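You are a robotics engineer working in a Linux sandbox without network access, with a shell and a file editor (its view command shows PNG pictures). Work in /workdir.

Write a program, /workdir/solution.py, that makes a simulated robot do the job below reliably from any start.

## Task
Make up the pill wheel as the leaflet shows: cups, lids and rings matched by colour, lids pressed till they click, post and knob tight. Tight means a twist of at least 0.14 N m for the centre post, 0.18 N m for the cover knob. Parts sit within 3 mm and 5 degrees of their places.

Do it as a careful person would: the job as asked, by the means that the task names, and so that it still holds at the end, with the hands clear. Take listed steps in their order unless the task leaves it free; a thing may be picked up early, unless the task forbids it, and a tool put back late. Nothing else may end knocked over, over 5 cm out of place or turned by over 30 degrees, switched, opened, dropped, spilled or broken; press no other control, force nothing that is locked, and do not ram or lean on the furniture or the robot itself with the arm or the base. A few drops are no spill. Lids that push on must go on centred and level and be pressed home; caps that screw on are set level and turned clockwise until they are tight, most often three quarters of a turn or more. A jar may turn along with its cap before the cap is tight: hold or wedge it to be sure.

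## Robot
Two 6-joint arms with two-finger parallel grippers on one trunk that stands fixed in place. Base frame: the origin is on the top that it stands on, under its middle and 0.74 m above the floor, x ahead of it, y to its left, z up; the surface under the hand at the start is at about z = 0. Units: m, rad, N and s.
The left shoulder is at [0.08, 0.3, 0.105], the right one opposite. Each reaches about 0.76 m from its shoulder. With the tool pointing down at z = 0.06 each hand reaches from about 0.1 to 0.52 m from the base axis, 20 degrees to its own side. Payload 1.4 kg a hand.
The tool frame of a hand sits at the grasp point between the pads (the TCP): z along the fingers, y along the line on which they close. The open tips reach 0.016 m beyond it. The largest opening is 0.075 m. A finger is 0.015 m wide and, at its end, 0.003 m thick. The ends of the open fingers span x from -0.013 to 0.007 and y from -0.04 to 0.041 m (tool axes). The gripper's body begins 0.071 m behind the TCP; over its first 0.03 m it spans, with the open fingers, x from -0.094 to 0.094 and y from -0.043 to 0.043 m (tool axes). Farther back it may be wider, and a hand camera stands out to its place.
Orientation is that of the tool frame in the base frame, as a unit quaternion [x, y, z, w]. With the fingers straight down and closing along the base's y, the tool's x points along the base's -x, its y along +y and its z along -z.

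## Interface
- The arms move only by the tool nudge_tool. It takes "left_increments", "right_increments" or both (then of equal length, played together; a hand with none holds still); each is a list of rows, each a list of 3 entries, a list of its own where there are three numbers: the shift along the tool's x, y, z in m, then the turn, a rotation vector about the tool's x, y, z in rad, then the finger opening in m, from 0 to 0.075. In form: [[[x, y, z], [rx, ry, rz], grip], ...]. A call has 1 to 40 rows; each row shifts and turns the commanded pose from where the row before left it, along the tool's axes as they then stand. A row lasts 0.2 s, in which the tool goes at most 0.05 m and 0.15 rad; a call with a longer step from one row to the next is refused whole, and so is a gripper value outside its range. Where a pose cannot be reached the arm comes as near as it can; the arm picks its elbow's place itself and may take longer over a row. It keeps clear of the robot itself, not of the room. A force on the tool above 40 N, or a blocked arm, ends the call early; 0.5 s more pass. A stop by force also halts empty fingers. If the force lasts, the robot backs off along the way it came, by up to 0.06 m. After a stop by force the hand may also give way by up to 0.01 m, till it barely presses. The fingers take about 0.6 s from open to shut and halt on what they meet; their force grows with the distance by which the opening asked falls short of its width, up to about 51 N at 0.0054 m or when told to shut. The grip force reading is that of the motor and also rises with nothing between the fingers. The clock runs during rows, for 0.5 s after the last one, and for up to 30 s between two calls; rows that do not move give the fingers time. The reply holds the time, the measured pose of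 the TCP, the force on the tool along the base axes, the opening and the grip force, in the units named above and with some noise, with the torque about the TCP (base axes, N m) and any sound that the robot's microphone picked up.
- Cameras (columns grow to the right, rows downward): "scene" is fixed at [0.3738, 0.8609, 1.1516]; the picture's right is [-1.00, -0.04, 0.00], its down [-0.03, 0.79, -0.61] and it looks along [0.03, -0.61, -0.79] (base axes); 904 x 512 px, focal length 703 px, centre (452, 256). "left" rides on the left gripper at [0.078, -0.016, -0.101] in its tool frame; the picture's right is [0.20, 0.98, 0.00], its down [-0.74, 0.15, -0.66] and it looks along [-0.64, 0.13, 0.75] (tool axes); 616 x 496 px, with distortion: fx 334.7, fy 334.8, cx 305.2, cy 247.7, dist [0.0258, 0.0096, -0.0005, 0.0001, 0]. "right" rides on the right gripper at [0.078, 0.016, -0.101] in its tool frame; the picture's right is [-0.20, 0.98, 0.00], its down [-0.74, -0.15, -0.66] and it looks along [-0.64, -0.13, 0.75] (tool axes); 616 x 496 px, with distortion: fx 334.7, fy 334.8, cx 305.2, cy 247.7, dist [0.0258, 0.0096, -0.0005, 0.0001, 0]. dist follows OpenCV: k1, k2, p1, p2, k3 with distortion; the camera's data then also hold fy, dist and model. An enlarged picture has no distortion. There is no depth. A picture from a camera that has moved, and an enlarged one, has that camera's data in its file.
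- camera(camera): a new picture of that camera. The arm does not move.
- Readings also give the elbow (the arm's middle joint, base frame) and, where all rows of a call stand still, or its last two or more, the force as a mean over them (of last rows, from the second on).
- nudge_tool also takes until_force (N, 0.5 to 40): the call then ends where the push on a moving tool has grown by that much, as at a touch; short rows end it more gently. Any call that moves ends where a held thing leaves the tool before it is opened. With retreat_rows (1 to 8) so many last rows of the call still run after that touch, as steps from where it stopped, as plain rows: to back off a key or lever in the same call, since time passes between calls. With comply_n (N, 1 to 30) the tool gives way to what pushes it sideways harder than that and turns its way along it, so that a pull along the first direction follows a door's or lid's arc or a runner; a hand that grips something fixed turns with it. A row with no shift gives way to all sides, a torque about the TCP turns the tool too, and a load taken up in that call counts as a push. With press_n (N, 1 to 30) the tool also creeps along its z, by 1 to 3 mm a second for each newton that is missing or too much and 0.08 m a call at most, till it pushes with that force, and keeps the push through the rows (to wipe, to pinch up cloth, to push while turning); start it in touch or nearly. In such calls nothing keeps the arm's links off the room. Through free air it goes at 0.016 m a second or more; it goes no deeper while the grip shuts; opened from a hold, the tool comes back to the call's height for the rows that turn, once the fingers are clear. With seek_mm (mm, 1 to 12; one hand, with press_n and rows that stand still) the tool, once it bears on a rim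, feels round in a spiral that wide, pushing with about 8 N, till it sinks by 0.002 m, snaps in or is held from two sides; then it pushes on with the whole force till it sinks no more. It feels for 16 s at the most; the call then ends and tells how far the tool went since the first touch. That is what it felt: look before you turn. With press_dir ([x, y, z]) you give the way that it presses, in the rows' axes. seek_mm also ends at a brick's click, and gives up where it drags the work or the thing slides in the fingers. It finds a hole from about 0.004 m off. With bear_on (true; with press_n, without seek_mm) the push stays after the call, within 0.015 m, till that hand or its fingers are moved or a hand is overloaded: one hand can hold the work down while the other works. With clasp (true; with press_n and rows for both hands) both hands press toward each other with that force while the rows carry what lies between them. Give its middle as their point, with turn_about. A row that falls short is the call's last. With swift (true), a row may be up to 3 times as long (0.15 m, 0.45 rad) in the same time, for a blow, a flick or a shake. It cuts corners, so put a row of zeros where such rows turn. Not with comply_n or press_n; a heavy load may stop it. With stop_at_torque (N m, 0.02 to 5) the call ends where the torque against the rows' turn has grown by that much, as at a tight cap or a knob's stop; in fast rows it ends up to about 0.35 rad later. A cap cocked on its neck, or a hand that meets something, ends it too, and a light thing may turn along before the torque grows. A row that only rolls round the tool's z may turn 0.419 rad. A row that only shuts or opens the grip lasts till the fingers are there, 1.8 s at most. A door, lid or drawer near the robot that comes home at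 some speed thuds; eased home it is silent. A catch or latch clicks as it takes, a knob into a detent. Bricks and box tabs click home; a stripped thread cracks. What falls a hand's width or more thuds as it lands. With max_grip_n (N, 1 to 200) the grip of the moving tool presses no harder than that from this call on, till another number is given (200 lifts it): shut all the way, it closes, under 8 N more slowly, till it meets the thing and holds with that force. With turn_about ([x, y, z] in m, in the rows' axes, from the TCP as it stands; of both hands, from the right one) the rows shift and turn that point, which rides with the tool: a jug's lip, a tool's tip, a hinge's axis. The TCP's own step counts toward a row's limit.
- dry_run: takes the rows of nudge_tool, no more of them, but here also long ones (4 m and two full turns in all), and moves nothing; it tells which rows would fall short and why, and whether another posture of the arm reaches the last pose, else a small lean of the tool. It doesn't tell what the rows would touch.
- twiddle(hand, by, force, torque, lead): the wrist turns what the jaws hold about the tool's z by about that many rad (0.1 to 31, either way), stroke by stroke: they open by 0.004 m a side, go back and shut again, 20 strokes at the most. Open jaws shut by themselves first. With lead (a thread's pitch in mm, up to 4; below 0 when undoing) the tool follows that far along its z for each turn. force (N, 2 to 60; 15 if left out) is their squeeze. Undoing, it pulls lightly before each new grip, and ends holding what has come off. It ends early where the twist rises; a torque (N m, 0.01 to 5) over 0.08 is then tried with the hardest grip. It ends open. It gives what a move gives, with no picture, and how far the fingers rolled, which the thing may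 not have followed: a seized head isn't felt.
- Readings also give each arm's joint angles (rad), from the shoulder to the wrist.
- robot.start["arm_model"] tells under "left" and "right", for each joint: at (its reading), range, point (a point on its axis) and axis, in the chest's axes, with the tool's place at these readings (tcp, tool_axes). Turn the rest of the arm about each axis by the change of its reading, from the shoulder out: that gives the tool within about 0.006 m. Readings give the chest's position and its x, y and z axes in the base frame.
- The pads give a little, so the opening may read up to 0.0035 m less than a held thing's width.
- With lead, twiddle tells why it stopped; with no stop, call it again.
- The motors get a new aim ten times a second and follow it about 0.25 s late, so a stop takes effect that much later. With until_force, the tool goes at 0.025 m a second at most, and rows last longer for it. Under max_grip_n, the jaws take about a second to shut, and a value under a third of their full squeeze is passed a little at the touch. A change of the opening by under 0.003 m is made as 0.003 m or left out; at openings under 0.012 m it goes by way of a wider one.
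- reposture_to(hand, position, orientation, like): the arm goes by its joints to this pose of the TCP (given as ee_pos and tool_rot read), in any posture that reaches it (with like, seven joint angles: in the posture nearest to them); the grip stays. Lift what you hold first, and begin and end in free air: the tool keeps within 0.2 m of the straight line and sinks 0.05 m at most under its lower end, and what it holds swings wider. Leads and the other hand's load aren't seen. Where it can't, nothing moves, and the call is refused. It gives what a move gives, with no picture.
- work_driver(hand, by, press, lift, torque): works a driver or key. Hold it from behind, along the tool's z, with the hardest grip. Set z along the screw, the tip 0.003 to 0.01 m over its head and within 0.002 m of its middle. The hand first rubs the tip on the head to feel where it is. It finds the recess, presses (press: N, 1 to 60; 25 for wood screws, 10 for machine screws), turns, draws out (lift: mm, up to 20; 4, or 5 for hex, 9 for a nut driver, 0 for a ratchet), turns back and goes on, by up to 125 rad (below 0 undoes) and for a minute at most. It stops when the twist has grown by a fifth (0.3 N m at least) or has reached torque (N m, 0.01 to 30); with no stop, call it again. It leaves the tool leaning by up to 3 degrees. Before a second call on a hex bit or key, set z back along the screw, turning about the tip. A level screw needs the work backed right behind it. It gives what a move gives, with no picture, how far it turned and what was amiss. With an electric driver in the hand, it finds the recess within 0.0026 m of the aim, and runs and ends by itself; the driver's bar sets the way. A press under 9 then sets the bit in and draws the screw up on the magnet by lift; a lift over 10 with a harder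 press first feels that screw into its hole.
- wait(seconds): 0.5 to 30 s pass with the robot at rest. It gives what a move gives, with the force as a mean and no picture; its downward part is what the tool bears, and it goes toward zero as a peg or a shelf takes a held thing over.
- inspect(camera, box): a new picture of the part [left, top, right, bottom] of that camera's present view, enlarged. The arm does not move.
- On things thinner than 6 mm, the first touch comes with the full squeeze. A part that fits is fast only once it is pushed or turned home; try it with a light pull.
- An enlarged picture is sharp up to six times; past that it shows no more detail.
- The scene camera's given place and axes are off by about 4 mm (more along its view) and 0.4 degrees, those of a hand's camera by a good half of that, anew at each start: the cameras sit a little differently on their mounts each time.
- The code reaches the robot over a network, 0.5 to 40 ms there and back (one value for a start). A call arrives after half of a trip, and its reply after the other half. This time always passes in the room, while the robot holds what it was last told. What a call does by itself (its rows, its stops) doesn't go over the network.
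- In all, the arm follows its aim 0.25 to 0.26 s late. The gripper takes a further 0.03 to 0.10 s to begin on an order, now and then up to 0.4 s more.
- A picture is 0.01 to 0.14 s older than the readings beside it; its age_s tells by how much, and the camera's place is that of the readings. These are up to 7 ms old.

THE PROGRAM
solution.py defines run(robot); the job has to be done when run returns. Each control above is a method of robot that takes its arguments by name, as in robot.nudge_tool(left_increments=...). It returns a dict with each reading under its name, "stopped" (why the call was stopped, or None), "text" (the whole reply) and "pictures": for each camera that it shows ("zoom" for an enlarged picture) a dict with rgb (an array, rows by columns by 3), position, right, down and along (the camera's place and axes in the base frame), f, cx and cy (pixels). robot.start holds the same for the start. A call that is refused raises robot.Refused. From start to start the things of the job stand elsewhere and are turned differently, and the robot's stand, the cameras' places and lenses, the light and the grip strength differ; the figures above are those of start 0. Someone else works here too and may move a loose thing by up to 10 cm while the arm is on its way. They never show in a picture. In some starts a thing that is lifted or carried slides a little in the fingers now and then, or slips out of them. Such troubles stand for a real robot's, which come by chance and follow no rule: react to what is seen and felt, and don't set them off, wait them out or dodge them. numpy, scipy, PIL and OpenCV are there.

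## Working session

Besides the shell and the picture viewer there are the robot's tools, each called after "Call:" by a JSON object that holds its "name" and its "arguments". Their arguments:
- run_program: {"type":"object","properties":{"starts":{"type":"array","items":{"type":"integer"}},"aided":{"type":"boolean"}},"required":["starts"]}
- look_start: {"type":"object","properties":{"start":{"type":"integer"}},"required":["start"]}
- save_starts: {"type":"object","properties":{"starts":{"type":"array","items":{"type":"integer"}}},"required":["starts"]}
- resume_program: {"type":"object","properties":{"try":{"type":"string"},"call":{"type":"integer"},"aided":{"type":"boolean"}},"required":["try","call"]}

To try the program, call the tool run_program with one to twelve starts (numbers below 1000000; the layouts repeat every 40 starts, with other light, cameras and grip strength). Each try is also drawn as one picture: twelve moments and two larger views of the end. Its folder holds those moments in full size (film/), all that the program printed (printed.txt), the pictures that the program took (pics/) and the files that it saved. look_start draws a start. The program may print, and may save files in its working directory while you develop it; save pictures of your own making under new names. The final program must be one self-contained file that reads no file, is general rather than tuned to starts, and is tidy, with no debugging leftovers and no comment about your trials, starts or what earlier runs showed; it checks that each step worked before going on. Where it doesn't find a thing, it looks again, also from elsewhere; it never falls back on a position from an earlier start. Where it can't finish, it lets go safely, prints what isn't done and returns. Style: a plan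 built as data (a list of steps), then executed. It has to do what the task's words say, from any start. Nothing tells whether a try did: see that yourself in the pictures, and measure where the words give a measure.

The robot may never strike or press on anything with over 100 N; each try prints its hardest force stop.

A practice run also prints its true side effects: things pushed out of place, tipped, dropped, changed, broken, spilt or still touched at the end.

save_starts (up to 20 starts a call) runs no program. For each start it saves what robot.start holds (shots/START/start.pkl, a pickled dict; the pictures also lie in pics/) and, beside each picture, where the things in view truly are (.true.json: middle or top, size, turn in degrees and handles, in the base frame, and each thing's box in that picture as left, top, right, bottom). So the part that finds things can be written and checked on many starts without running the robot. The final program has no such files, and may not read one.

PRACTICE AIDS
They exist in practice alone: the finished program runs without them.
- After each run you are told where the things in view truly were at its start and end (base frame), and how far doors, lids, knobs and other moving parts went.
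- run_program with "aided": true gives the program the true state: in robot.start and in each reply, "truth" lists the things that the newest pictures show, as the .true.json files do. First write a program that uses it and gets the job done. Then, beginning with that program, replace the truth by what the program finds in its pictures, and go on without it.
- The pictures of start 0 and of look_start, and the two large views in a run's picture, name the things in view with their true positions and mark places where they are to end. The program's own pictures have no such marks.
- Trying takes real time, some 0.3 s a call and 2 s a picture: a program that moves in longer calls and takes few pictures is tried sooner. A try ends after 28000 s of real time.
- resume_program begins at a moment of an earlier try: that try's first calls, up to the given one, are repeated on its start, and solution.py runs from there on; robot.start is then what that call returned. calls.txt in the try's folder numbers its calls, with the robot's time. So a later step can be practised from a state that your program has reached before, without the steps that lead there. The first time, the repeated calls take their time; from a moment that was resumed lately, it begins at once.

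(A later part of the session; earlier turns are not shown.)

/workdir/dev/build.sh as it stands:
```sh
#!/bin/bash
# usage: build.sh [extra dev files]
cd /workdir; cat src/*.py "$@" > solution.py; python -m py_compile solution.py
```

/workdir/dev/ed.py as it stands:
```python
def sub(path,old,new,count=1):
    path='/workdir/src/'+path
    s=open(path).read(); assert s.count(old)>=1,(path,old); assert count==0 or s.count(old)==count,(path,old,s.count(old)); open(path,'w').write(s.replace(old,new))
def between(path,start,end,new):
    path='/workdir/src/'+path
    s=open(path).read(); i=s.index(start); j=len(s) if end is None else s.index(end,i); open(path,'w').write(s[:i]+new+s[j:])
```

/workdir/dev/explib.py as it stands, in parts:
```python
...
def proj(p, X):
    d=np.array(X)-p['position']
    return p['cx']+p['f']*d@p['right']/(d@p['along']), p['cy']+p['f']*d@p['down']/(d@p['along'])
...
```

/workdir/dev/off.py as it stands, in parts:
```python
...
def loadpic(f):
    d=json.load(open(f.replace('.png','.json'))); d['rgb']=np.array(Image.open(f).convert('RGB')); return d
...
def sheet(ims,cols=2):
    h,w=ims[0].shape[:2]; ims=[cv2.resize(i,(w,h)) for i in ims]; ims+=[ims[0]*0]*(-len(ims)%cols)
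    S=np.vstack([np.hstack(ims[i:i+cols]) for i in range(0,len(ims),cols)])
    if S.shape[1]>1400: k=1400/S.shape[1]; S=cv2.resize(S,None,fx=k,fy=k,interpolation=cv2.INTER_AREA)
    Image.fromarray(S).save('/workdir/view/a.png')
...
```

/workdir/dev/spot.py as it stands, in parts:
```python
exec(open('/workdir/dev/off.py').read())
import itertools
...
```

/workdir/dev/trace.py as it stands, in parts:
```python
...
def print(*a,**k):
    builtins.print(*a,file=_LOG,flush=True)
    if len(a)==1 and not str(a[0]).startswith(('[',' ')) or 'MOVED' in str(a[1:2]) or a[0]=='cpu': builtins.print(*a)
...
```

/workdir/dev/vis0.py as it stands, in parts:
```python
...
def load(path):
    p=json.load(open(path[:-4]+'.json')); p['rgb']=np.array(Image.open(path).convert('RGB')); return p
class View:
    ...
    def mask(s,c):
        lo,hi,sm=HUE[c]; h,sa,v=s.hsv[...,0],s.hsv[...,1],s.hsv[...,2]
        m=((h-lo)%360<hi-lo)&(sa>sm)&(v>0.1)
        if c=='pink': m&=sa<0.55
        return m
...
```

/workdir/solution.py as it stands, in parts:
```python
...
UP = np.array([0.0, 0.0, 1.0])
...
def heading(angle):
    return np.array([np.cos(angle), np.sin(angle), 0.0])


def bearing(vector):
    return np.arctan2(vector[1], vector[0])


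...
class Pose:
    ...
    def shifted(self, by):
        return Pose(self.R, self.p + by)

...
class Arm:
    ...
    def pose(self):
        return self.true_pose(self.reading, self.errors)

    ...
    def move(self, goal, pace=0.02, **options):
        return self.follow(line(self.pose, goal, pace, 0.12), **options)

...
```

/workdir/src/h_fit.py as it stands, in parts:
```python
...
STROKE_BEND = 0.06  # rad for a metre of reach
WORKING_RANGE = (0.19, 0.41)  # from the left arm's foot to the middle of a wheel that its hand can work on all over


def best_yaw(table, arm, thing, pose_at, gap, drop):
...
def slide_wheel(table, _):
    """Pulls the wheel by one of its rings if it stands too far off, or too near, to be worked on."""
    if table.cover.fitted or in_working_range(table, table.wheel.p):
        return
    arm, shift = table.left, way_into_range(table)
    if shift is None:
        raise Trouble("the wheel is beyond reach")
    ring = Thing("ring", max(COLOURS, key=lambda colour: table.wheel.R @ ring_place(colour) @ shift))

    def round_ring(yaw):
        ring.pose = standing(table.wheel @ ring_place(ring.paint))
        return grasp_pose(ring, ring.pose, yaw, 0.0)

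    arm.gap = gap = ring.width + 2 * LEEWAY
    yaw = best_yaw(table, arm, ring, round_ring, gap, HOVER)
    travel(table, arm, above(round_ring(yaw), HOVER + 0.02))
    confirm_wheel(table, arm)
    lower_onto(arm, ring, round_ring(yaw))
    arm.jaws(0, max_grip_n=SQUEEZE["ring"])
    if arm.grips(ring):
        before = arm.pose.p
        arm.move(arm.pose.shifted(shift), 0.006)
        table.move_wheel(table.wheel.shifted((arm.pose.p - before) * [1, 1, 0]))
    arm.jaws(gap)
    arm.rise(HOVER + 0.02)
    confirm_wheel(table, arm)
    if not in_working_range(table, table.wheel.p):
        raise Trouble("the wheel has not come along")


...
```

Call:
{"name": "run_program", "arguments": {"starts": [25], "aided": true}}

```text
start 25: the program ran to its end; ended at 181 s after 179 calls; force stops 0; side effects: none; picture: runs/068_start25/film.png
truly, at the start (base frame, m): pill wheel base middle [0.418, 0.124, 0.013], turned -138.0 degrees; red pill cup middle [0.599, 0.182, 0.014], turned -160.0 degrees; orange pill cup middle [0.454, 0.402, 0.014], turned 137.0 degrees; yellow pill cup middle [0.769, 0.323, 0.014], turned 30.0 degrees; green pill cup middle [0.762, 0.445, 0.014], turned -127.0 degrees; blue pill cup middle [0.524, 0.272, 0.014], turned -55.0 degrees; purple pill cup middle [0.65, 0.297, 0.014], turned -71.0 degrees; pink pill cup middle [0.52, 0.471, 0.014], turned -135.0 degrees; clear cover middle [0.75, 0.02, 0.029], turned -40.0 degrees; red cup lid middle [0.213, 0.15, 0.006], turned -152.0 degrees; orange cup lid middle [0.153, -0.034, 0.006], turned -40.0 degrees; yellow cup lid middle [0.281, -0.042, 0.006], turned 152.0 degrees; green cup lid middle [0.192, -0.115, 0.006], turned 135.0 degrees; blue cup lid middle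 [0.102, -0.143, 0.006], turned 130.0 degrees; purple cup lid middle [0.254, 0.047, 0.006], turned 121.0 degrees; pink cup lid middle [0.316, 0.028, 0.006], turned -144.0 degrees
truly, at the end (base frame, m): pill wheel base middle [0.429, 0.127, 0.013], turned -144.0 degrees; red pill cup middle [0.599, 0.182, 0.014], turned -160.0 degrees; orange pill cup middle [0.454, 0.402, 0.014], turned 137.0 degrees; yellow pill cup middle [0.769, 0.323, 0.014], turned 30.0 degrees; green pill cup middle [0.762, 0.445, 0.014], turned -127.0 degrees; blue pill cup middle [0.524, 0.272, 0.014], turned -55.0 degrees; clear cover middle [0.75, 0.02, 0.029], turned -40.0 degrees; red cup lid middle [0.213, 0.15, 0.006], turned -152.0 degrees; orange cup lid middle [0.153, -0.034, 0.006], turned -40.0 degrees; yellow cup lid middle [0.281, -0.042, 0.006], turned 152.0 degrees; green cup lid middle [0.192, -0.115, 0.006], turned 135.0 degrees; blue cup lid middle [0.102, -0.143, 0.006], turned 130.0 degrees; purple cup lid middle [0.254, 0.047, 0.006], turned 121.0 degrees; pink cup lid middle [0.316, 0.028, 0.006], turned -144.0 degrees; centre post middle [0.371, -0.058, 0.013], turned -67.0 degrees; cover knob middle [0.305, -0.135, 0.009], turned 97.0 degrees
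[  92   85.6s]    MOVED pill wheel base [0.418, 0.125, 0.013] [0.39, 0.138, 0.013]
-1 0.0 went -36.3 dz -0.9 [0.8, 0.5, 0.5] [5.0, -2.7, -0.7] 0.042 None []
    [[0.39, 0.138, 0.013], 0, -139.0]
   on opening [-6.29  3.49  0.64]
   wheel went -32.0
[ 110  105.2s]    MOVED pill wheel base [0.389, 0.138, 0.013] [0.424, 0.124, 0.013]
1 0.0 went 40.3 dz -1.3 [0.7, -0.7, 0.4] [-7.6, 3.4, 0.1] 0.0414 None []
    [[0.424, 0.124, 0.013], 0, -141.0]
   on opening [ 6.63 -3.9  -0.74]
   wheel went 40.3
[ 127  123.8s]    MOVED pill wheel base [0.426, 0.124, 0.013] [0.391, 0.141, 0.013]
-1 0.003 went -43.0 dz 0.2 [-2.2, 0.6, 0.1] [5.4, -2.1, -0.3] 0.042 None []
    [[0.391, 0.141, 0.013], 0, -144.0]
   on opening [ 1.39 -0.71 -0.38]
   wheel went -39.2
[ 143  141.9s]    MOVED pill wheel base [0.391, 0.141, 0.013] [0.424, 0.126, 0.013]
1 0.003 went 40.1 dz -1.0 [-0.1, 0.9, 0.0] [-6.5, 2.6, 0.3] 0.0409 None []
    [[0.424, 0.126, 0.013], 0, -144.0]
   on opening [ 6.74 -4.4   0.83]
   wheel went 39.3
[ 158  157.3s]    MOVED pill wheel base [0.425, 0.125, 0.013] [0.387, 0.144, 0.013]
-1 0.006 went -46.4 dz -1.1 [0.3, -0.2, 1.0] [2.7, -1.3, -3.3] 0.0412 None []
    [[0.387, 0.144, 0.013], 0, -140.0]
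   on opening [ 1.08 -0.02 -0.03]
   wheel went -43.3
[ 174  174.2s]    MOVED pill wheel base [0.387, 0.144, 0.013] [0.429, 0.127, 0.013]
1 0.006 went 48.0 dz 1.2 [0.7, -0.1, 0.5] [-4.4, 1.3, -1.3] 0.0407 None []
    [[0.429, 0.127, 0.013], 0, -144.0]
   on opening [ 5.05 -3.03  4.01]
   wheel went 47.7
cpu 21 calls 179 time 181.0
```

```bash
cd /workdir && python - <<'E'
exec(open('/workdir/dev/ed.py').read())
sub('h_fit.py','''        arm.move(arm.pose.shifted(shift), 0.006)
''','''        arm.move(arm.pose.shifted(shift + PULL_LAG * heading(bearing(shift)) + 0.005 * UP), 0.006)
        arm.move(arm.pose.shifted(-0.001 * heading(bearing(shift))))
''')
sub('h_fit.py','''that its hand can work on all over
''','''that its hand can work on all over
PULL_LAG = 0.012  # by which the soft arm trails when it drags the wheel
''')
E
dev/build.sh && cp -r src old/src_069 && wc -l solution.py
```

```text
1947 solution.py
```

Call:
{"name": "run_program", "arguments": {"starts": [6015,6000,6014,6022,6025,6010,6032,6031,6003,6019,6026,6038]}}

```text
start 6015: the program ran to its end; ended at 1588 s after 1312 calls; force stops 0; side effects: none; picture: runs/069_start6015/film.png
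truly, at the start (base frame, m): pill wheel base middle [0.438, 0.114, 0.013], turned -134.0 degrees; red pill cup middle [0.567, 0.234, 0.014], turned 163.0 degrees; orange pill cup middle [0.61, 0.343, 0.014], turned -35.0 degrees; yellow pill cup middle [0.707, 0.373, 0.014], turned -60.0 degrees; green pill cup middle [0.49, 0.486, 0.014], turned 99.0 degrees; blue pill cup middle [0.367, 0.316, 0.014], turned 127.0 degrees; purple pill cup middle [0.642, 0.279, 0.014], turned 7.0 degrees; pink pill cup middle [0.491, 0.313, 0.014], turned -100.0 degrees; clear cover middle [0.784, 0.178, 0.029], turned -1.0 degrees; red cup lid middle [0.133, 0.001, 0.006], turned -124.0 degrees; orange cup lid middle [0.239, -0.141, 0.006], turned -82.0 degrees; yellow cup lid middle [0.287, 0.008, 0.006], turned -138.0 degrees; green cup lid middle [0.177, -0.055, 0.006], turned 134.0 degrees; blue cup lid middle [0.126, -0.172, 0.006], turned 80.0 degrees; purple cup lid middle [0.144, 0.132, 0.006], turned 65.0 degrees; pink cup lid middle [0.339, -0.02, 0.006], turned -138.0 degrees
truly, at the end (base frame, m): pill wheel base middle [0.403, 0.108, 0.013], turned -145.0 degrees; red pill cup middle [0.371, 0.156, 0.028], turned 170.0 degrees; orange pill cup middle [0.42, 0.164, 0.028], turned -78.0 degrees; yellow pill cup middle [0.457, 0.129, 0.028], turned -52.0 degrees; green pill cup middle [0.454, 0.079, 0.028], turned 65.0 degrees; purple pill cup middle [0.364, 0.066, 0.028], turned -25.0 degrees; pink pill cup middle [0.346, 0.112, 0.028], turned -142.0 degrees; clear cover middle [0.403, 0.107, 0.045], turned -131.0 degrees; red cup lid middle [0.371, 0.156, 0.042], turned -97.0 degrees; orange cup lid middle [0.42, 0.164, 0.042], turned -123.0 degrees; yellow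 cup lid middle [0.457, 0.129, 0.042], turned -49.0 degrees; green cup lid middle [0.454, 0.079, 0.042], turned -88.0 degrees; blue cup lid middle [0.412, 0.051, 0.042], turned -41.0 degrees; purple cup lid middle [0.364, 0.066, 0.042], turned 72.0 degrees; pink cup lid middle [0.346, 0.112, 0.042], turned -160.0 degrees; centre post middle [0.403, 0.108, 0.048], turned 94.0 degrees
The pill wheel is made up.

start 6000: the program ran to its end; ended at 1491 s after 1226 calls; force stops 0; side effects: none; picture: runs/069_start6000/film.png
truly, at the start (base frame, m): pill wheel base middle [0.361, 0.046, 0.013], turned -134.0 degrees; red pill cup middle [0.532, 0.105, 0.014], turned -10.0 degrees; orange pill cup middle [0.333, 0.292, 0.014], turned -5.0 degrees; yellow pill cup middle [0.605, 0.163, 0.014], turned 164.0 degrees; green pill cup middle [0.633, 0.308, 0.014], turned 148.0 degrees; blue pill cup middle [0.474, 0.235, 0.014], turned -65.0 degrees; purple pill cup middle [0.585, 0.255, 0.014], turned 137.0 degrees; pink pill cup middle [0.457, 0.307, 0.014], turned -65.0 degrees; clear cover middle [0.72, 0.077, 0.029], turned -127.0 degrees; red cup lid middle [0.125, -0.125, 0.006], turned 78.0 degrees; orange cup lid middle [0.232, -0.157, 0.006], turned -112.0 degrees; yellow cup lid middle [0.215, -0.062, 0.006], turned -154.0 degrees; green cup lid middle [0.179, -0.199, 0.006], turned 177.0 degrees; blue cup lid middle [0.001, -0.113, 0.006], turned -1.0 degrees; purple cup lid middle [0.145, -0.01, 0.006], turned -43.0 degrees; pink cup lid middle [0.27, -0.096, 0.006], turned -39.0 degrees
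truly, at the end (base frame, m): pill wheel base middle [0.373, 0.043, 0.013], turned -155.0 degrees; red pill cup middle [0.349, 0.095, 0.028], turned -84.0 degrees; orange pill cup middle [0.4, 0.094, 0.028], turned -47.0 degrees; yellow pill cup middle [0.43, 0.054, 0.028], turned 131.0 degrees; green pill cup middle [0.418, 0.005, 0.028], turned 15.0 degrees; blue pill cup middle [0.372, -0.016, 0.028], turned -65.0 degrees; purple pill cup middle [0.327, 0.007, 0.028], turned 82.0 degrees; pink pill cup middle [0.317, 0.056, 0.028], turned -87.0 degrees; clear cover middle [0.372, 0.042, 0.045], turned 165.0 degrees; red cup lid middle [0.349, 0.095, 0.042], turned 109.0 degrees; orange cup lid middle [0.4, 0.094, 0.042], turned -174.0 degrees; yellow cup lid middle [0.43, 0.054, 0.042], turned -106.0 degrees; green cup lid middle [0.418, 0.005, 0.042], turned 163.0 degrees; blue cup lid middle [0.372, -0.016, 0.042], turned 47.0 degrees; purple cup lid middle [0.327, 0.007, 0.042], turned -36.0 degrees; pink cup lid middle [0.317, 0.056, 0.042], turned -62.0 degrees
The pill wheel is made up.

start 6014: the program ran to its end; ended at 2016 s after 1497 calls; force stops 0; side effects: none; picture: runs/069_start6014/film.png
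truly, at the start (base frame, m): pill wheel base middle [0.414, 0.09, 0.013], turned -50.0 degrees; red pill cup middle [0.526, 0.224, 0.014], turned 179.0 degrees; orange pill cup middle [0.368, 0.362, 0.014], turned 5.0 degrees; yellow pill cup middle [0.511, 0.334, 0.014], turned -29.0 degrees; green pill cup middle [0.61, 0.371, 0.014], turned 59.0 degrees; blue pill cup middle [0.231, 0.307, 0.014], turned 60.0 degrees; purple pill cup middle [0.444, 0.308, 0.014], turned -49.0 degrees; pink pill cup middle [0.43, 0.463, 0.014], turned 30.0 degrees; clear cover middle [0.694, 0.158, 0.029], turned 152.0 degrees; red cup lid middle [0.048, 0.103, 0.006], turned 18.0 degrees; yellow cup lid middle [0.226, 0.059, 0.006], turned -121.0 degrees; blue cup lid middle [0.025, -0.164, 0.006], turned 80.0 degrees; purple cup lid middle [0.149, 0.156, 0.006], turned -167.0 degrees; pink cup lid middle [0.315, -0.04, 0.006], turned -130.0 degrees; centre post middle [0.377, -0.107, 0.013], turned 57.0 degrees; cover knob middle [0.286, -0.15, 0.009], turned -116.0 degrees
truly, at the end (base frame, m): pill wheel base middle [0.426, 0.09, 0.013], turned -61.0 degrees; red pill cup middle [0.376, 0.062, 0.028], turned -158.0 degrees; orange pill cup middle [0.373, 0.112, 0.028], turned -38.0 degrees; yellow pill cup middle [0.411, 0.146, 0.028], turned -73.0 degrees; green pill cup middle [0.46, 0.137, 0.028], turned 13.0 degrees; blue pill cup middle [0.484, 0.093, 0.028], turned -74.0 degrees; purple pill cup middle [0.465, 0.047, 0.028], turned -4.0 degrees; clear cover middle [0.427, 0.09, 0.045], turned -112.0 degrees; red cup lid middle [0.376, 0.062, 0.042], turned -37.0 degrees; orange cup lid middle [0.373, 0.112, 0.042], turned 152.0 degrees; yellow cup lid middle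 [0.411, 0.146, 0.042], turned -126.0 degrees; green cup lid middle [0.46, 0.137, 0.042], turned 11.0 degrees; blue cup lid middle [0.484, 0.093, 0.042], turned 146.0 degrees; purple cup lid middle [0.465, 0.047, 0.042], turned 89.0 degrees; pink cup lid middle [0.417, 0.033, 0.042], turned -164.0 degrees; centre post middle [0.426, 0.09, 0.048], turned 108.0 degrees
The pill wheel is made up.

start 6022: the program ran to its end; ended at 1419 s after 1189 calls; force stops 0; side effects: none; picture: runs/069_start6022/film.png
truly, at the start (base frame, m): pill wheel base middle [0.448, 0.19, 0.013], turned -134.0 degrees; red pill cup middle [0.566, 0.308, 0.014], turned -31.0 degrees; orange pill cup middle [0.565, 0.398, 0.014], turned -65.0 degrees; yellow pill cup middle [0.698, 0.412, 0.014], turned -44.0 degrees; green pill cup middle [0.605, 0.537, 0.014], turned -81.0 degrees; blue pill cup middle [0.352, 0.388, 0.014], turned -140.0 degrees; purple pill cup middle [0.623, 0.333, 0.014], turned -35.0 degrees; pink pill cup middle [0.507, 0.489, 0.014], turned -111.0 degrees; clear cover middle [0.751, 0.242, 0.029], turned -66.0 degrees; red cup lid middle [0.312, -0.037, 0.006], turned 149.0 degrees; orange cup lid middle [0.201, 0.009, 0.006], turned -145.0 degrees; yellow cup lid middle [0.28, 0.158, 0.006], turned -13.0 degrees; green cup lid middle [0.247, -0.126, 0.006], turned 141.0 degrees; blue cup lid middle [0.094, -0.121, 0.006], turned -152.0 degrees; purple cup lid middle [0.256, 0.049, 0.006], turned -154.0 degrees; pink cup lid middle [0.317, 0.086, 0.006], turned -146.0 degrees
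truly, at the end (base frame, m): pill wheel base middle [0.46, 0.196, 0.013], turned -149.0 degrees; red pill cup middle [0.431, 0.245, 0.028], turned 30.0 degrees; orange pill cup middle [0.481, 0.25, 0.028], turned -93.0 degrees; yellow pill cup middle [0.516, 0.214, 0.028], turned -128.0 degrees; green pill cup middle [0.509, 0.164, 0.028], turned 17.0 degrees; purple pill cup middle [0.419, 0.155, 0.028], turned -85.0 degrees; pink pill cup middle [0.403, 0.203, 0.028], turned -50.0 degrees; clear cover middle [0.46, 0.195, 0.045], turned -10.0 degrees; red cup lid middle [0.431, 0.245, 0.042], turned -144.0 degrees; orange cup lid middle [0.481, 0.25, 0.042], turned -103.0 degrees; yellow cup lid middle [0.516, 0.214, 0.042], turned 78.0 degrees; green cup lid middle [0.509, 0.164, 0.042], turned 143.0 degrees; blue cup lid middle [0.466, 0.137, 0.042], turned 170.0 degrees; purple cup lid middle [0.419, 0.155, 0.042], turned -133.0 degrees; pink cup lid middle [0.403, 0.203, 0.042], turned -124.0 degrees; centre post middle [0.46, 0.196, 0.048], turned 105.0 degrees
put the green cup in its ring: the left arm stopped in row 6 (left hand): the held thing left the tool; the commanded pose is now the measured one
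The pill wheel is made up.

start 6025: the program ran to its end; ended at 1487 s after 1302 calls; force stops 0; side effects: none; picture: runs/069_start6025/film.png
truly, at the start (base frame, m): pill wheel base middle [0.418, 0.124, 0.013], turned -138.0 degrees; red pill cup middle [0.599, 0.182, 0.014], turned -160.0 degrees; orange pill cup middle [0.454, 0.402, 0.014], turned 137.0 degrees; yellow pill cup middle [0.769, 0.323, 0.014], turned 30.0 degrees; green pill cup middle [0.762, 0.445, 0.014], turned -127.0 degrees; blue pill cup middle [0.524, 0.272, 0.014], turned -55.0 degrees; purple pill cup middle [0.65, 0.297, 0.014], turned -71.0 degrees; pink pill cup middle [0.52, 0.471, 0.014], turned -135.0 degrees; clear cover middle [0.75, 0.02, 0.029], turned -40.0 degrees; red cup lid middle [0.213, 0.15, 0.006], turned -152.0 degrees; orange cup lid middle [0.153, -0.034, 0.006], turned -40.0 degrees; yellow cup lid middle [0.281, -0.042, 0.006], turned 152.0 degrees; green cup lid middle [0.192, -0.115, 0.006], turned 135.0 degrees; blue cup lid middle [0.102, -0.143, 0.006], turned 130.0 degrees; purple cup lid middle [0.254, 0.047, 0.006], turned 121.0 degrees; pink cup lid middle [0.316, 0.028, 0.006], turned -144.0 degrees
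truly, at the end (base frame, m): pill wheel base middle [0.425, 0.133, 0.013], turned -146.0 degrees; red pill cup middle [0.393, 0.18, 0.028], turned -117.0 degrees; orange pill cup middle [0.442, 0.188, 0.028], turned 111.0 degrees; yellow pill cup middle [0.48, 0.154, 0.028], turned 5.0 degrees; green pill cup middle [0.476, 0.104, 0.028], turned 116.0 degrees; purple pill cup middle [0.386, 0.09, 0.028], turned -103.0 degrees; pink pill cup middle [0.368, 0.137, 0.028], turned 105.0 degrees; clear cover middle [0.426, 0.132, 0.045], turned 11.0 degrees; red cup lid middle [0.393, 0.18, 0.042], turned -150.0 degrees; orange cup lid middle [0.442, 0.188, 0.042], turned 21.0 degrees; yellow cup lid middle [0.48, 0.154, 0.042], turned 144.0 degrees; green cup lid middle [0.476, 0.104, 0.042], turned 111.0 degrees; blue cup lid middle [0.434, 0.075, 0.042], turned 102.0 degrees; purple cup lid middle [0.386, 0.09, 0.042], turned 140.0 degrees; pink cup lid middle [0.368, 0.137, 0.042], turned -178.0 degrees; centre post middle [0.425, 0.133, 0.048], turned -45.0 degrees
set the post on: the post has slid in the fingers
set the blue lid on: the hand does not get down to the blue lid
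The pill wheel is made up.

start 6010: the program ran to its end; ended at 1332 s after 1077 calls; force stops 0; side effects: none; picture: runs/069_start6010/film.png
truly, at the start (base frame, m): pill wheel base middle [0.263, 0.285, 0.013], turned 85.0 degrees; red pill cup middle [0.387, 0.478, 0.014], turned 25.0 degrees; orange pill cup middle [0.109, 0.423, 0.014], turned -39.0 degrees; yellow pill cup middle [0.306, 0.591, 0.014], turned -106.0 degrees; green pill cup middle [0.351, 0.69, 0.014], turned 120.0 degrees; blue pill cup middle [0.208, 0.467, 0.014], turned 24.0 degrees; purple pill cup middle [0.368, 0.546, 0.014], turned -98.0 degrees; pink pill cup middle [0.191, 0.571, 0.014], turned -71.0 degrees; clear cover middle [0.565, 0.52, 0.029], turned 16.0 degrees; orange cup lid middle [0.329, 0.049, 0.006], turned -43.0 degrees; yellow cup lid middle [0.289, 0.133, 0.006], turned -97.0 degrees; green cup lid middle [0.32, -0.045, 0.006], turned -142.0 degrees; blue cup lid middle [0.148, -0.017, 0.006], turned 179.0 degrees; purple cup lid middle [0.222, 0.103, 0.006], turned -101.0 degrees; pink cup lid middle [0.353, 0.114, 0.006], turned -110.0 degrees; centre post middle [0.443, 0.248, 0.013], turned -41.0 degrees
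truly, at the end (base frame, m): pill wheel base middle [0.263, 0.283, 0.013], turned 89.0 degrees; red pill cup middle [0.322, 0.282, 0.028], turned -4.0 degrees; yellow pill cup middle [0.25, 0.227, 0.028], turned -174.0 degrees; green pill cup middle [0.211, 0.258, 0.028], turned -87.0 degrees; blue pill cup middle [0.212, 0.309, 0.028], turned 26.0 degrees; purple pill cup middle [0.252, 0.34, 0.028], turned -125.0 degrees; pink pill cup middle [0.301, 0.328, 0.028], turned -129.0 degrees; clear cover middle [0.263, 0.282, 0.045], turned -61.0 degrees; red cup lid middle [0.322, 0.282, 0.042], turned -26.0 degrees; orange cup lid middle [0.299, 0.237, 0.042], turned -22.0 degrees; yellow cup lid middle [0.25, 0.227, 0.042], turned -85.0 degrees; green cup lid middle [0.211, 0.258, 0.042], turned -51.0 degrees; blue cup lid middle [0.212, 0.309, 0.042], turned -58.0 degrees; purple cup lid middle [0.252, 0.34, 0.042], turned -29.0 degrees; pink cup lid middle [0.301, 0.328, 0.042], turned -59.0 degrees; centre post middle [0.263, 0.283, 0.048], turned -1.0 degrees
set the post on: the post is not where it was
The pill wheel is made up.

start 6032: the program ran to its end; ended at 1428 s after 1089 calls; force stops 0; side effects: none; picture: runs/069_start6032/film.png
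truly, at the start (base frame, m): pill wheel base middle [0.26, 0.35, 0.013], turned -90.0 degrees; red pill cup middle [0.246, 0.5, 0.014], turned 39.0 degrees; yellow pill cup middle [0.222, 0.675, 0.014], turned -28.0 degrees; green pill cup middle [0.061, 0.639, 0.014], turned -118.0 degrees; blue pill cup middle [0.105, 0.433, 0.014], turned 131.0 degrees; purple pill cup middle [0.338, 0.621, 0.014], turned -25.0 degrees; pink pill cup middle [0.246, 0.577, 0.014], turned -84.0 degrees; clear cover middle [0.506, 0.646, 0.029], turned -61.0 degrees; red cup lid middle [0.105, 0.09, 0.006], turned 41.0 degrees; orange cup lid middle [0.301, 0.088, 0.006], turned 154.0 degrees; yellow cup lid middle [0.236, 0.199, 0.006], turned 141.0 degrees; green cup lid middle [0.35, -0.116, 0.006], turned -24.0 degrees; blue cup lid middle [0.263, -0.012, 0.006], turned 97.0 degrees; purple cup lid middle [0.12, 0.195, 0.006], turned -57.0 degrees; pink cup lid middle [0.219, 0.127, 0.006], turned -86.0 degrees; centre post middle [0.403, 0.292, 0.034], turned -2.0 degrees
truly, at the end (base frame, m): pill wheel base middle [0.259, 0.348, 0.013], turned -87.0 degrees; red pill cup middle [0.201, 0.345, 0.028], turned 65.0 degrees; orange pill cup middle [0.22, 0.391, 0.028], turned 50.0 degrees; yellow pill cup middle [0.268, 0.405, 0.028], turned -58.0 degrees; green pill cup middle [0.309, 0.376, 0.028], turned 176.0 degrees; blue pill cup middle [0.312, 0.326, 0.028], turned 43.0 degrees; purple pill cup middle [0.275, 0.292, 0.028], turned -64.0 degrees; pink pill cup middle [0.225, 0.301, 0.028], turned -163.0 degrees; clear cover middle [0.259, 0.348, 0.045], turned -78.0 degrees; red cup lid middle [0.201, 0.345, 0.042], turned -178.0 degrees; orange cup lid middle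 [0.22, 0.391, 0.042], turned -126.0 degrees; yellow cup lid middle [0.268, 0.405, 0.042], turned -98.0 degrees; green cup lid middle [0.309, 0.376, 0.042], turned -47.0 degrees; blue cup lid middle [0.312, 0.326, 0.042], turned 156.0 degrees; purple cup lid middle [0.275, 0.292, 0.042], turned -46.0 degrees; pink cup lid middle [0.225, 0.301, 0.042], turned -66.0 degrees
put the blue cup in its ring: the blue cup is not where it was
The pill wheel is made up.

start 6031: the program ran to its end; ended at 1551 s after 1256 calls; force stops 0; side effects: none; picture: runs/069_start6031/film.png
truly, at the start (base frame, m): pill wheel base middle [0.43, 0.146, 0.013], turned -141.0 degrees; red pill cup middle [0.603, 0.189, 0.014], turned 111.0 degrees; orange pill cup middle [0.354, 0.306, 0.014], turned 128.0 degrees; yellow pill cup middle [0.674, 0.366, 0.014], turned -71.0 degrees; green pill cup middle [0.488, 0.464, 0.014], turned 114.0 degrees; blue pill cup middle [0.474, 0.324, 0.014], turned -142.0 degrees; purple pill cup middle [0.573, 0.247, 0.014], turned 29.0 degrees; pink pill cup middle [0.564, 0.347, 0.014], turned 90.0 degrees; clear cover middle [0.786, 0.137, 0.029], turned -47.0 degrees; red cup lid middle [0.098, 0.05, 0.006], turned 128.0 degrees; orange cup lid middle [0.274, -0.099, 0.006], turned 54.0 degrees; yellow cup lid middle [0.258, 0.193, 0.006], turned 148.0 degrees; green cup lid middle [0.218, -0.171, 0.006], turned -156.0 degrees; blue cup lid middle [0.157, -0.2, 0.006], turned 79.0 degrees; purple cup lid middle [0.214, 0.078, 0.006], turned -78.0 degrees; pink cup lid middle [0.371, -0.121, 0.006], turned 153.0 degrees
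truly, at the end (base frame, m): pill wheel base middle [0.44, 0.149, 0.013], turned -156.0 degrees; red pill cup middle [0.416, 0.202, 0.028], turned 134.0 degrees; orange pill cup middle [0.467, 0.2, 0.028], turned 101.0 degrees; yellow pill cup middle [0.497, 0.16, 0.028], turned -146.0 degrees; green pill cup middle [0.485, 0.111, 0.028], turned 9.0 degrees; purple pill cup middle [0.394, 0.114, 0.028], turned -9.0 degrees; pink pill cup middle [0.384, 0.163, 0.028], turned -41.0 degrees; clear cover middle [0.44, 0.148, 0.045], turned -102.0 degrees; red cup lid middle [0.416, 0.202, 0.042], turned 172.0 degrees; orange cup lid middle [0.467, 0.2, 0.042], turned 128.0 degrees; yellow cup lid middle [0.497, 0.16, 0.042], turned 79.0 degrees; green cup lid middle [0.485, 0.111, 0.042], turned -119.0 degrees; blue cup lid middle [0.439, 0.091, 0.042], turned -129.0 degrees; purple cup lid middle [0.394, 0.114, 0.042], turned -56.0 degrees; pink cup lid middle [0.384, 0.163, 0.042], turned -134.0 degrees; centre post middle [0.44, 0.149, 0.048], turned 176.0 degrees
The pill wheel is made up.

start 6003: the program ran to its end; ended at 1815 s after 1389 calls; force stops 0; side effects: none; picture: runs/069_start6003/film.png
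truly, at the start (base frame, m): pill wheel base middle [0.292, 0.056, 0.013], turned -139.0 degrees; red pill cup middle [0.436, 0.129, 0.014], turned -83.0 degrees; orange pill cup middle [0.308, 0.28, 0.014], turned 64.0 degrees; yellow pill cup middle [0.57, 0.329, 0.014], turned -124.0 degrees; green pill cup middle [0.408, 0.303, 0.014], turned 63.0 degrees; blue pill cup middle [0.367, 0.2, 0.014], turned -16.0 degrees; purple pill cup middle [0.491, 0.232, 0.014], turned -29.0 degrees; pink pill cup middle [0.499, 0.305, 0.014], turned 51.0 degrees; clear cover middle [0.64, 0.148, 0.029], turned -161.0 degrees; red cup lid middle [-0.042, -0.098, 0.006], turned 83.0 degrees; orange cup lid middle [0.192, -0.171, 0.006], turned -180.0 degrees; yellow cup lid middle [0.064, -0.086, 0.006], turned 157.0 degrees; green cup lid middle [0.0, -0.178, 0.006], turned -153.0 degrees; blue cup lid middle [-0.036, -0.266, 0.006], turned 112.0 degrees; purple cup lid middle [0.139, -0.202, 0.006], turned 136.0 degrees; pink cup lid middle [0.119, -0.034, 0.006], turned 143.0 degrees
truly, at the end (base frame, m): pill wheel base middle [0.292, 0.054, 0.013], turned -141.0 degrees; red pill cup middle [0.256, 0.1, 0.028], turned -31.0 degrees; orange pill cup middle [0.306, 0.11, 0.028], turned 36.0 degrees; yellow pill cup middle [0.345, 0.079, 0.028], turned 178.0 degrees; green pill cup middle [0.344, 0.028, 0.028], turned 28.0 degrees; blue pill cup middle [0.304, -0.003, 0.028], turned -46.0 degrees; purple pill cup middle [0.256, 0.009, 0.028], turned -135.0 degrees; pink pill cup middle [0.234, 0.054, 0.028], turned -29.0 degrees; clear cover middle [0.291, 0.053, 0.045], turned 130.0 degrees; red cup lid middle [0.256, 0.1, 0.042], turned -64.0 degrees; orange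 cup lid middle [0.306, 0.11, 0.042], turned -39.0 degrees; yellow cup lid middle [0.345, 0.079, 0.042], turned 130.0 degrees; green cup lid middle [0.344, 0.028, 0.042], turned 89.0 degrees; blue cup lid middle [0.304, -0.003, 0.042], turned 53.0 degrees; purple cup lid middle [0.256, 0.009, 0.042], turned -164.0 degrees; pink cup lid middle [0.234, 0.054, 0.042], turned 153.0 degrees
set the red lid on: the red lid is not where it was
The pill wheel is made up.

start 6019: the program ran to its end; ended at 1491 s after 1183 calls; force stops 0; side effects: none; picture: runs/069_start6019/film.png
truly, at the start (base frame, m): pill wheel base middle [0.303, 0.246, 0.013], turned -95.0 degrees; red pill cup middle [0.172, 0.398, 0.014], turned -35.0 degrees; orange pill cup middle [0.17, 0.525, 0.014], turned -44.0 degrees; green pill cup middle [0.106, 0.525, 0.014], turned 161.0 degrees; blue pill cup middle [0.305, 0.403, 0.014], turned 9.0 degrees; purple pill cup middle [0.366, 0.443, 0.014], turned 30.0 degrees; pink pill cup middle [0.262, 0.485, 0.014], turned -33.0 degrees; clear cover middle [0.537, 0.501, 0.029], turned -40.0 degrees; red cup lid middle [0.091, -0.045, 0.006], turned -64.0 degrees; orange cup lid middle [0.207, -0.056, 0.006], turned -98.0 degrees; yellow cup lid middle [0.118, 0.224, 0.006], turned 49.0 degrees; green cup lid middle [0.308, -0.017, 0.006], turned -62.0 degrees; blue cup lid middle [0.074, -0.126, 0.006], turned 31.0 degrees; purple cup lid middle [0.1, 0.129, 0.006], turned -13.0 degrees; pink cup lid middle [0.216, 0.085, 0.006], turned -47.0 degrees; centre post middle [0.387, 0.089, 0.013], turned -158.0 degrees
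truly, at the end (base frame, m): pill wheel base middle [0.302, 0.244, 0.013], turned -90.0 degrees; red pill cup middle [0.245, 0.244, 0.028], turned -113.0 degrees; orange pill cup middle [0.266, 0.29, 0.028], turned -99.0 degrees; yellow pill cup middle [0.316, 0.3, 0.028], turned -50.0 degrees; green pill cup middle [0.355, 0.269, 0.028], turned 43.0 degrees; blue pill cup middle [0.355, 0.218, 0.028], turned -28.0 degrees; purple pill cup middle [0.315, 0.187, 0.028], turned -39.0 degrees; pink pill cup middle [0.266, 0.199, 0.028], turned -109.0 degrees; clear cover middle [0.302, 0.245, 0.045], turned -109.0 degrees; red cup lid middle [0.245, 0.244, 0.042], turned -92.0 degrees; orange cup lid middle [0.266, 0.29, 0.042], turned -16.0 degrees; yellow cup lid middle [0.316, 0.3, 0.042], turned 61.0 degrees; green cup lid middle [0.355, 0.269, 0.042], turned -21.0 degrees; blue cup lid middle [0.355, 0.218, 0.042], turned 32.0 degrees; purple cup lid middle [0.315, 0.187, 0.042], turned 28.0 degrees; pink cup lid middle [0.266, 0.199, 0.042], turned -27.0 degrees
The pill wheel is made up.

start 6026: the program ran to its end; ended at 896 s after 825 calls; force stops 0; side effects: none; picture: runs/069_start6026/film.png
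truly, at the start (base frame, m): pill wheel base middle [0.36, 0.15, 0.013], turned -90.0 degrees; red pill cup middle [0.499, 0.253, 0.014], turned 26.0 degrees; orange pill cup middle [0.372, 0.319, 0.014], turned -17.0 degrees; yellow pill cup middle [0.384, 0.518, 0.014], turned -154.0 degrees; green pill cup middle [0.36, 0.585, 0.014], turned 38.0 degrees; blue pill cup middle [0.286, 0.288, 0.014], turned 176.0 degrees; purple pill cup middle [0.381, 0.405, 0.014], turned -9.0 degrees; pink pill cup middle [0.141, 0.391, 0.014], turned -77.0 degrees; clear cover middle [0.556, 0.454, 0.029], turned -45.0 degrees; orange cup lid middle [0.339, -0.122, 0.006], turned -66.0 degrees; yellow cup lid middle [0.33, -0.037, 0.006], turned -11.0 degrees; green cup lid middle [0.375, -0.19, 0.006], turned 84.0 degrees; blue cup lid middle [0.323, -0.334, 0.006], turned 134.0 degrees; pink cup lid middle [0.412, -0.029, 0.006], turned -95.0 degrees; centre post middle [0.481, 0.034, 0.013], turned -107.0 degrees; cover knob middle [0.44, -0.116, 0.009], turned 178.0 degrees
truly, at the end (base frame, m): pill wheel base middle [0.364, 0.152, 0.013], turned -95.0 degrees; red pill cup middle [0.307, 0.156, 0.028], turned -53.0 degrees; orange pill cup middle [0.332, 0.2, 0.028], turned -67.0 degrees; yellow pill cup middle [0.382, 0.207, 0.028], turned 156.0 degrees; green pill cup middle [0.418, 0.172, 0.028], turned -23.0 degrees; blue pill cup middle [0.414, 0.122, 0.028], turned 146.0 degrees; purple pill cup middle [0.372, 0.094, 0.028], turned -59.0 degrees; pink pill cup middle [0.325, 0.109, 0.028], turned -127.0 degrees; clear cover middle [0.556, 0.454, 0.029], turned -45.0 degrees; red cup lid middle [0.307, 0.156, 0.042], turned 178.0 degrees; orange cup lid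 middle [0.339, -0.122, 0.006], turned -66.0 degrees; yellow cup lid middle [0.33, -0.037, 0.006], turned -11.0 degrees; green cup lid middle [0.375, -0.19, 0.006], turned 84.0 degrees; purple cup lid middle [0.26, -0.121, 0.006], turned -153.0 degrees; pink cup lid middle [0.412, -0.029, 0.006], turned -95.0 degrees; centre post middle [0.364, 0.152, 0.048], turned 166.0 degrees
set the purple lid on: no hand can take the purple lid
set the purple lid on: no hand can take the purple lid
set the purple lid on: no hand can take the purple lid
set the purple lid on: no hand can take the purple lid
set the purple lid on: no hand can take the purple lid
set the purple lid on: no hand can take the purple lid
Not done: set the purple lid on, press the purple lid home, set the yellow lid on, press the yellow lid home, set the pink lid on, press the pink lid home, set the orange lid on, press the orange lid home, set the green lid on, press the green lid home, set the blue lid on, press the blue lid home, put the cover on, set the knob on, screw the knob tight

start 6038: the program ran to its end; ended at 1401 s after 1147 calls; force stops 0; side effects: none; picture: runs/069_start6038/film.png
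truly, at the start (base frame, m): pill wheel base middle [0.236, 0.097, 0.013], turned 173.0 degrees; red pill cup middle [0.396, 0.28, 0.014], turned -25.0 degrees; orange pill cup middle [0.202, 0.311, 0.014], turned -112.0 degrees; yellow pill cup middle [0.426, 0.446, 0.014], turned -14.0 degrees; green pill cup middle [0.378, 0.559, 0.014], turned -175.0 degrees; blue pill cup middle [0.402, 0.188, 0.014], turned 15.0 degrees; purple pill cup middle [0.306, 0.245, 0.014], turned -17.0 degrees; pink pill cup middle [0.294, 0.517, 0.014], turned -81.0 degrees; clear cover middle [0.58, 0.411, 0.029], turned -93.0 degrees; red cup lid middle [0.288, -0.146, 0.006], turned -62.0 degrees; orange cup lid middle [0.381, -0.173, 0.006], turned 78.0 degrees; yellow cup lid middle [0.389, 0.036, 0.006], turned -139.0 degrees; green cup lid middle [0.232, -0.232, 0.006], turned 54.0 degrees; blue cup lid middle [0.392, -0.29, 0.006], turned 29.0 degrees; purple cup lid middle [0.213, -0.073, 0.006], turned -110.0 degrees; pink cup lid middle [0.358, -0.103, 0.006], turned -85.0 degrees
truly, at the end (base frame, m): pill wheel base middle [0.234, 0.097, 0.013], turned 173.0 degrees; red pill cup middle [0.242, 0.154, 0.028], turned -45.0 degrees; orange pill cup middle [0.284, 0.127, 0.028], turned 169.0 degrees; yellow pill cup middle [0.289, 0.076, 0.028], turned -74.0 degrees; green pill cup middle [0.253, 0.042, 0.028], turned 97.0 degrees; purple pill cup middle [0.177, 0.09, 0.028], turned -78.0 degrees; pink pill cup middle [0.194, 0.138, 0.028], turned -160.0 degrees; clear cover middle [0.233, 0.097, 0.045], turned 180.0 degrees; red cup lid middle [0.242, 0.154, 0.042], turned -122.0 degrees; orange cup lid middle [0.284, 0.127, 0.042], turned 118.0 degrees; yellow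 cup lid middle [0.289, 0.076, 0.042], turned -99.0 degrees; green cup lid middle [0.253, 0.042, 0.042], turned 125.0 degrees; blue cup lid middle [0.203, 0.048, 0.042], turned 112.0 degrees; purple cup lid middle [0.177, 0.09, 0.042], turned -109.0 degrees; pink cup lid middle [0.194, 0.138, 0.042], turned -164.0 degrees; centre post middle [0.234, 0.097, 0.048], turned 76.0 degrees
put the purple cup in its ring: the purple cup is not where it was
The pill wheel is made up.
```

```bash
cd /workdir && tail -n 90 runs/069_start6026/calls.txt | cut -c1-150; ls runs/069_start6026/pics | grep png | sort -n | tail -45 | tr '\n' ' '; python - <<'E'
import pickle
L=pickle.load(open('/workdir/dev/layouts.pkl','rb'))[26]
for k,v in L.items(): print(k,v)
E
```

```text
736 805.2 s inspect
737 806.4 s nudge_tool
738 807.3 s nudge_tool
739 808.2 s nudge_tool
740 809.1 s nudge_tool
741 810.0 s nudge_tool
742 811.0 s nudge_tool
743 813.5 s nudge_tool
744 813.5 s inspect
745 814.6 s nudge_tool
746 814.8 s dry_run
747 814.9 s dry_run
748 819.4 s nudge_tool
749 819.4 s inspect
750 819.4 s camera
751 820.7 s nudge_tool
752 820.7 s camera
753 821.7 s nudge_tool
754 822.6 s nudge_tool
755 824.7 s nudge_tool
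756 824.7 s camera
757 825.8 s nudge_tool
758 827.1 s nudge_tool
759 828.2 s nudge_tool
760 828.2 s camera
761 828.3 s inspect
762 828.4 s camera
763 828.9 s inspect
764 829.3 s dry_run
765 829.3 s dry_run
766 832.9 s nudge_tool
767 832.9 s inspect
768 834.0 s nudge_tool
769 834.9 s nudge_tool
770 835.8 s nudge_tool
771 836.8 s nudge_tool
772 837.7 s nudge_tool
773 840.2 s nudge_tool
774 840.2 s inspect
775 841.3 s nudge_tool
776 841.4 s dry_run
777 841.4 s dry_run
778 845.1 s nudge_tool
779 845.1 s inspect
780 845.2 s camera
781 846.4 s nudge_tool
782 847.3 s nudge_tool
783 847.3 s camera
784 848.3 s nudge_tool
785 850.2 s nudge_tool
786 850.2 s camera
787 851.3 s nudge_tool
788 852.6 s nudge_tool
789 853.7 s nudge_tool
790 853.7 s camera
791 853.8 s inspect
792 857.4 s nudge_tool
793 857.4 s dry_run
794 857.5 s dry_run
795 861.8 s nudge_tool
796 861.8 s camera
797 862.8 s nudge_tool
798 863.7 s nudge_tool
799 865.8 s nudge_tool
800 866.9 s nudge_tool
801 868.1 s nudge_tool
802 869.6 s nudge_tool
803 869.6 s camera
804 869.7 s inspect
805 869.8 s dry_run
806 871.7 s nudge_tool
807 871.7 s camera
808 871.8 s inspect
809 871.8 s camera
810 872.4 s inspect
811 875.4 s nudge_tool
812 876.5 s nudge_tool
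813 876.5 s camera
814 877.0 s inspect
815 880.1 s nudge_tool
816 880.1 s camera
817 880.6 s inspect
818 882.8 s camera
819 883.3 s inspect
820 885.4 s camera
821 886.0 s inspect
822 888.1 s camera
823 888.6 s inspect
824 890.9 s dry_run
825 895.8 s nudge_tool
748_zoom.png 753_zoom.png 754_left.png 756_left.png 764_left.png 768_left.png 769_zoom.png 770_scene.png 771_zoom.png 772_zoom.png 776_zoom.png 784_zoom.png 789_zoom.png 790_left.png 792_left.png 796_left.png 800_left.png 801_zoom.png 802_scene.png 803_zoom.png 807_zoom.png 814_zoom.png 819_zoom.png 820_left.png 823_left.png 826_left.png 830_left.png 831_zoom.png 836_left.png 843_left.png 844_zoom.png 847_left.png 848_zoom.png 849_scene.png 850_zoom.png 853_scene.png 854_zoom.png 856_scene.png 857_zoom.png 858_scene.png 859_zoom.png 860_scene.png 861_zoom.png 862_scene.png 863_zoom.png wheel ([0.36, 0.15, 0], np.float64(-3.141592653589793))
leaflet (array([ 0.55380809, -0.07619732,  0.        ]), np.float64(3.0285926535897927))
post (array([0.481, 0.034, 0.   ]), np.float64(-1.8675022996339325))
red cup (array([0.499, 0.253, 0.   ]), None)
orange cup (array([0.372, 0.319, 0.   ]), None)
yellow cup (array([0.384, 0.518, 0.   ]), None)
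green cup (array([0.36 , 0.585, 0.   ]), None)
purple cup (array([0.381, 0.405, 0.   ]), None)
pink cup (array([0.141, 0.391, 0.   ]), None)
red lid (array([ 0.194, -0.07 ,  0.   ]), None)
orange lid (array([ 0.339, -0.122,  0.   ]), None)
yellow lid (array([ 0.33 , -0.037,  0.   ]), None)
green lid (array([ 0.375, -0.19 ,  0.   ]), None)
blue lid (array([ 0.323, -0.334,  0.   ]), None)
purple lid (array([ 0.26 , -0.121,  0.   ]), None)
pink lid (array([ 0.412, -0.029,  0.   ]), None)
cover (array([0.556, 0.454, 0.   ]), None)
knob (array([ 0.43919097, -0.11615333,  0.        ]), None)
blue cup (array([0.44579422, 0.38299668, 0.        ]), None)
```

View /workdir/runs/069_start6026/film.png

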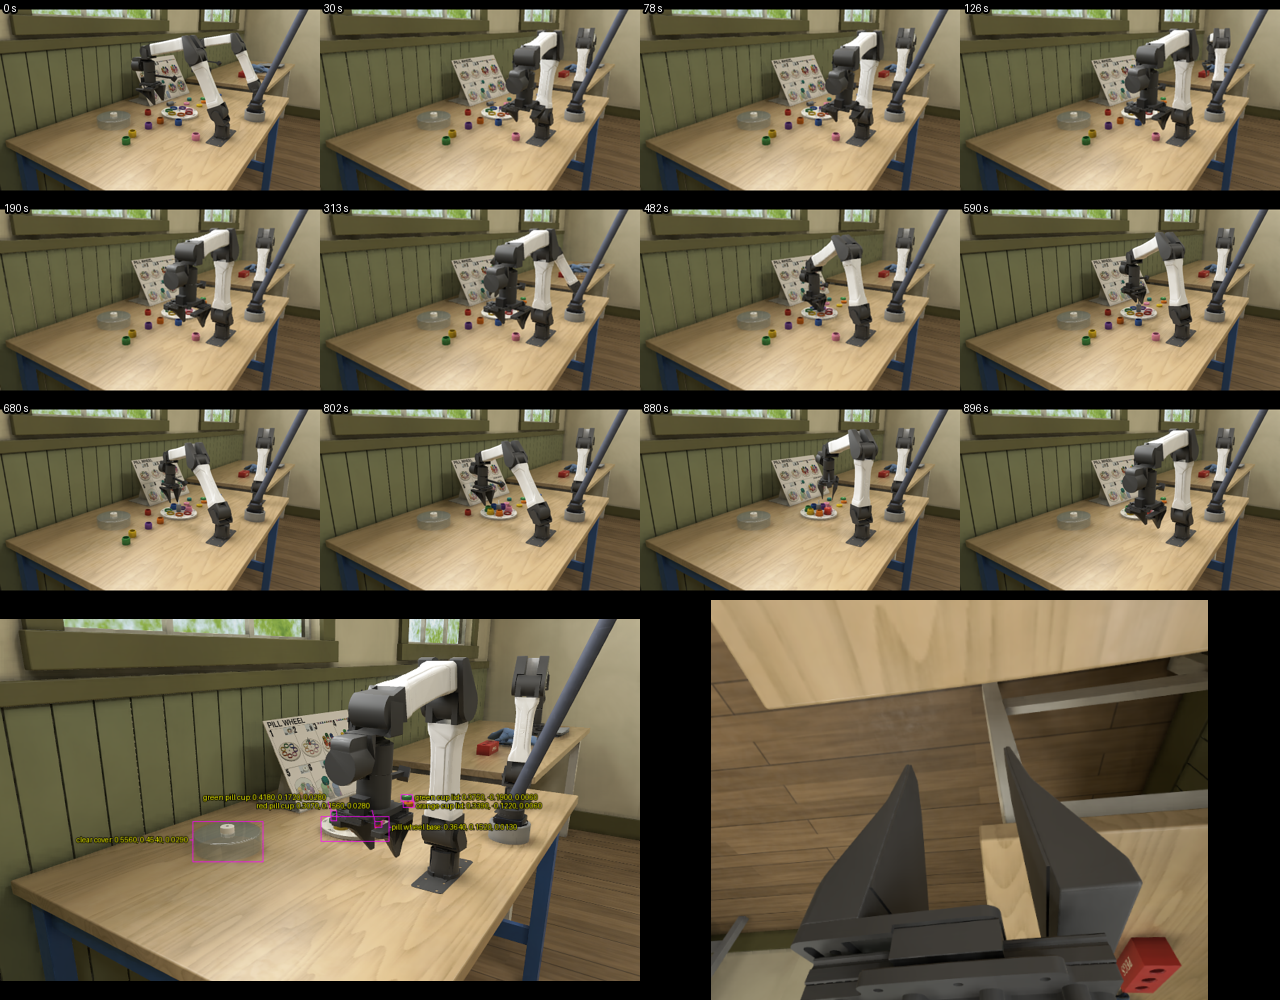

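```bash
cd /workdir && cat dev/ms.py; cat > /tmp/a.py <<'E'
exec(open('/workdir/dev/off.py').read())
ims=[]
fs=sorted(glob.glob('/workdir/runs/069_start6026/pics/*.png'),key=lambda f:int(f.split('/')[-1].split('_')[0]))
sc=json.load(open('/workdir/runs/069_start6026/pics/000_scene.json'))['position']
for f in fs:
    n=int(f.split('/')[-1].split('_')[0])
    d=json.load(open(f.replace('.png','.json')))
    if 'zoom' in f:
        v=View(loadpic(f)); ray=v.pose.R@np.append((v.size/2-v.centre)/v.focal,1); p=v.pose.p+ray*(0.006-v.pose.p[2])/ray[2]
        h,w=v.val.shape; pur=v.mask('purple')[h//3:-h//3,w//3:-w//3].mean()
        scene=np.linalg.norm(v.pose.p-sc)<0.01
        if (pur>0.1 and (n<520 or scene)) or (n>700 and scene):
            print(n,'scene' if scene else 'hand',p.round(3)*1000,round(float(pur),2))
            im=(v.rgb*255).astype(np.uint8).copy(); im=cv2.resize(im,(452,300)); cv2.putText(im,f'{n} {p[0]:.3f} {p[1]:.3f}',(8,28),0,0.9,(255,0,0),2); ims.append(im)
sheet(ims[:30],5)
E
python /tmp/a.py
```

```text
import sys; sys.path.insert(0,'/workdir/dev')
from sh import *
ims=[]
for a in sys.argv[2:]:
    run,_,cs=a.partition(':'); P=pics(run+'/' if False else run)
    for c in cs.split(','):
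        lo,_,hi=c.partition('-')
        for n in sorted(P):
            if int(lo.rstrip('z'))<=n<=int((hi or lo).rstrip('z')) and (not c.endswith('z') or 'zoom' in P[n]):
                im=np.array(Image.open(P[n]).convert('RGB')); k=616/im.shape[1]; im=cv2.resize(im,None,fx=k,fy=k,interpolation=cv2.INTER_AREA)[:496]
                im=np.vstack([im,np.zeros((496-len(im),616,3),np.uint8)]); cv2.putText(im,f"{run[9:]}:{n}",(8,28),0,0.9,(255,0,0),2); ims.append(im)
cols=int(sys.argv[1]); ims+=[ims[0]*0]*(-len(ims)%cols)
S=np.vstack([np.hstack(ims[i:i+cols]) for i in range(0,len(ims),cols)])
if S.shape[1]>1400: k=1400/S.shape[1]; S=cv2.resize(S,None,fx=k,fy=k,interpolation=cv2.INTER_AREA)
Image.fromarray(S).save('/workdir/view/a.png')
28 scene [411. 362.   6.] 0.27
42 scene [413. 359.   6.] 0.25
65 scene [413. 359.   6.] 0.25
135 scene [413. 359.   6.] 0.25
136 scene [381. 403.   6.] 0.26
208 scene [413. 359.   6.] 0.25
734 scene [537. 198.   6.] 0.0
735 scene [694. 317.   6.] 0.0
771 scene [537. 198.   6.] 0.0
772 scene [694. 317.   6.] 0.0
803 scene [694. 317.   6.] 0.0
850 scene [694. 317.   6.] 0.0
854 scene [694. 317.   6.] 0.0
857 scene [694. 317.   6.] 0.0
859 scene [694. 317.   6.] 0.0
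861 scene [694. 317.   6.] 0.0
863 scene [694. 317.   6.] 0.0
```

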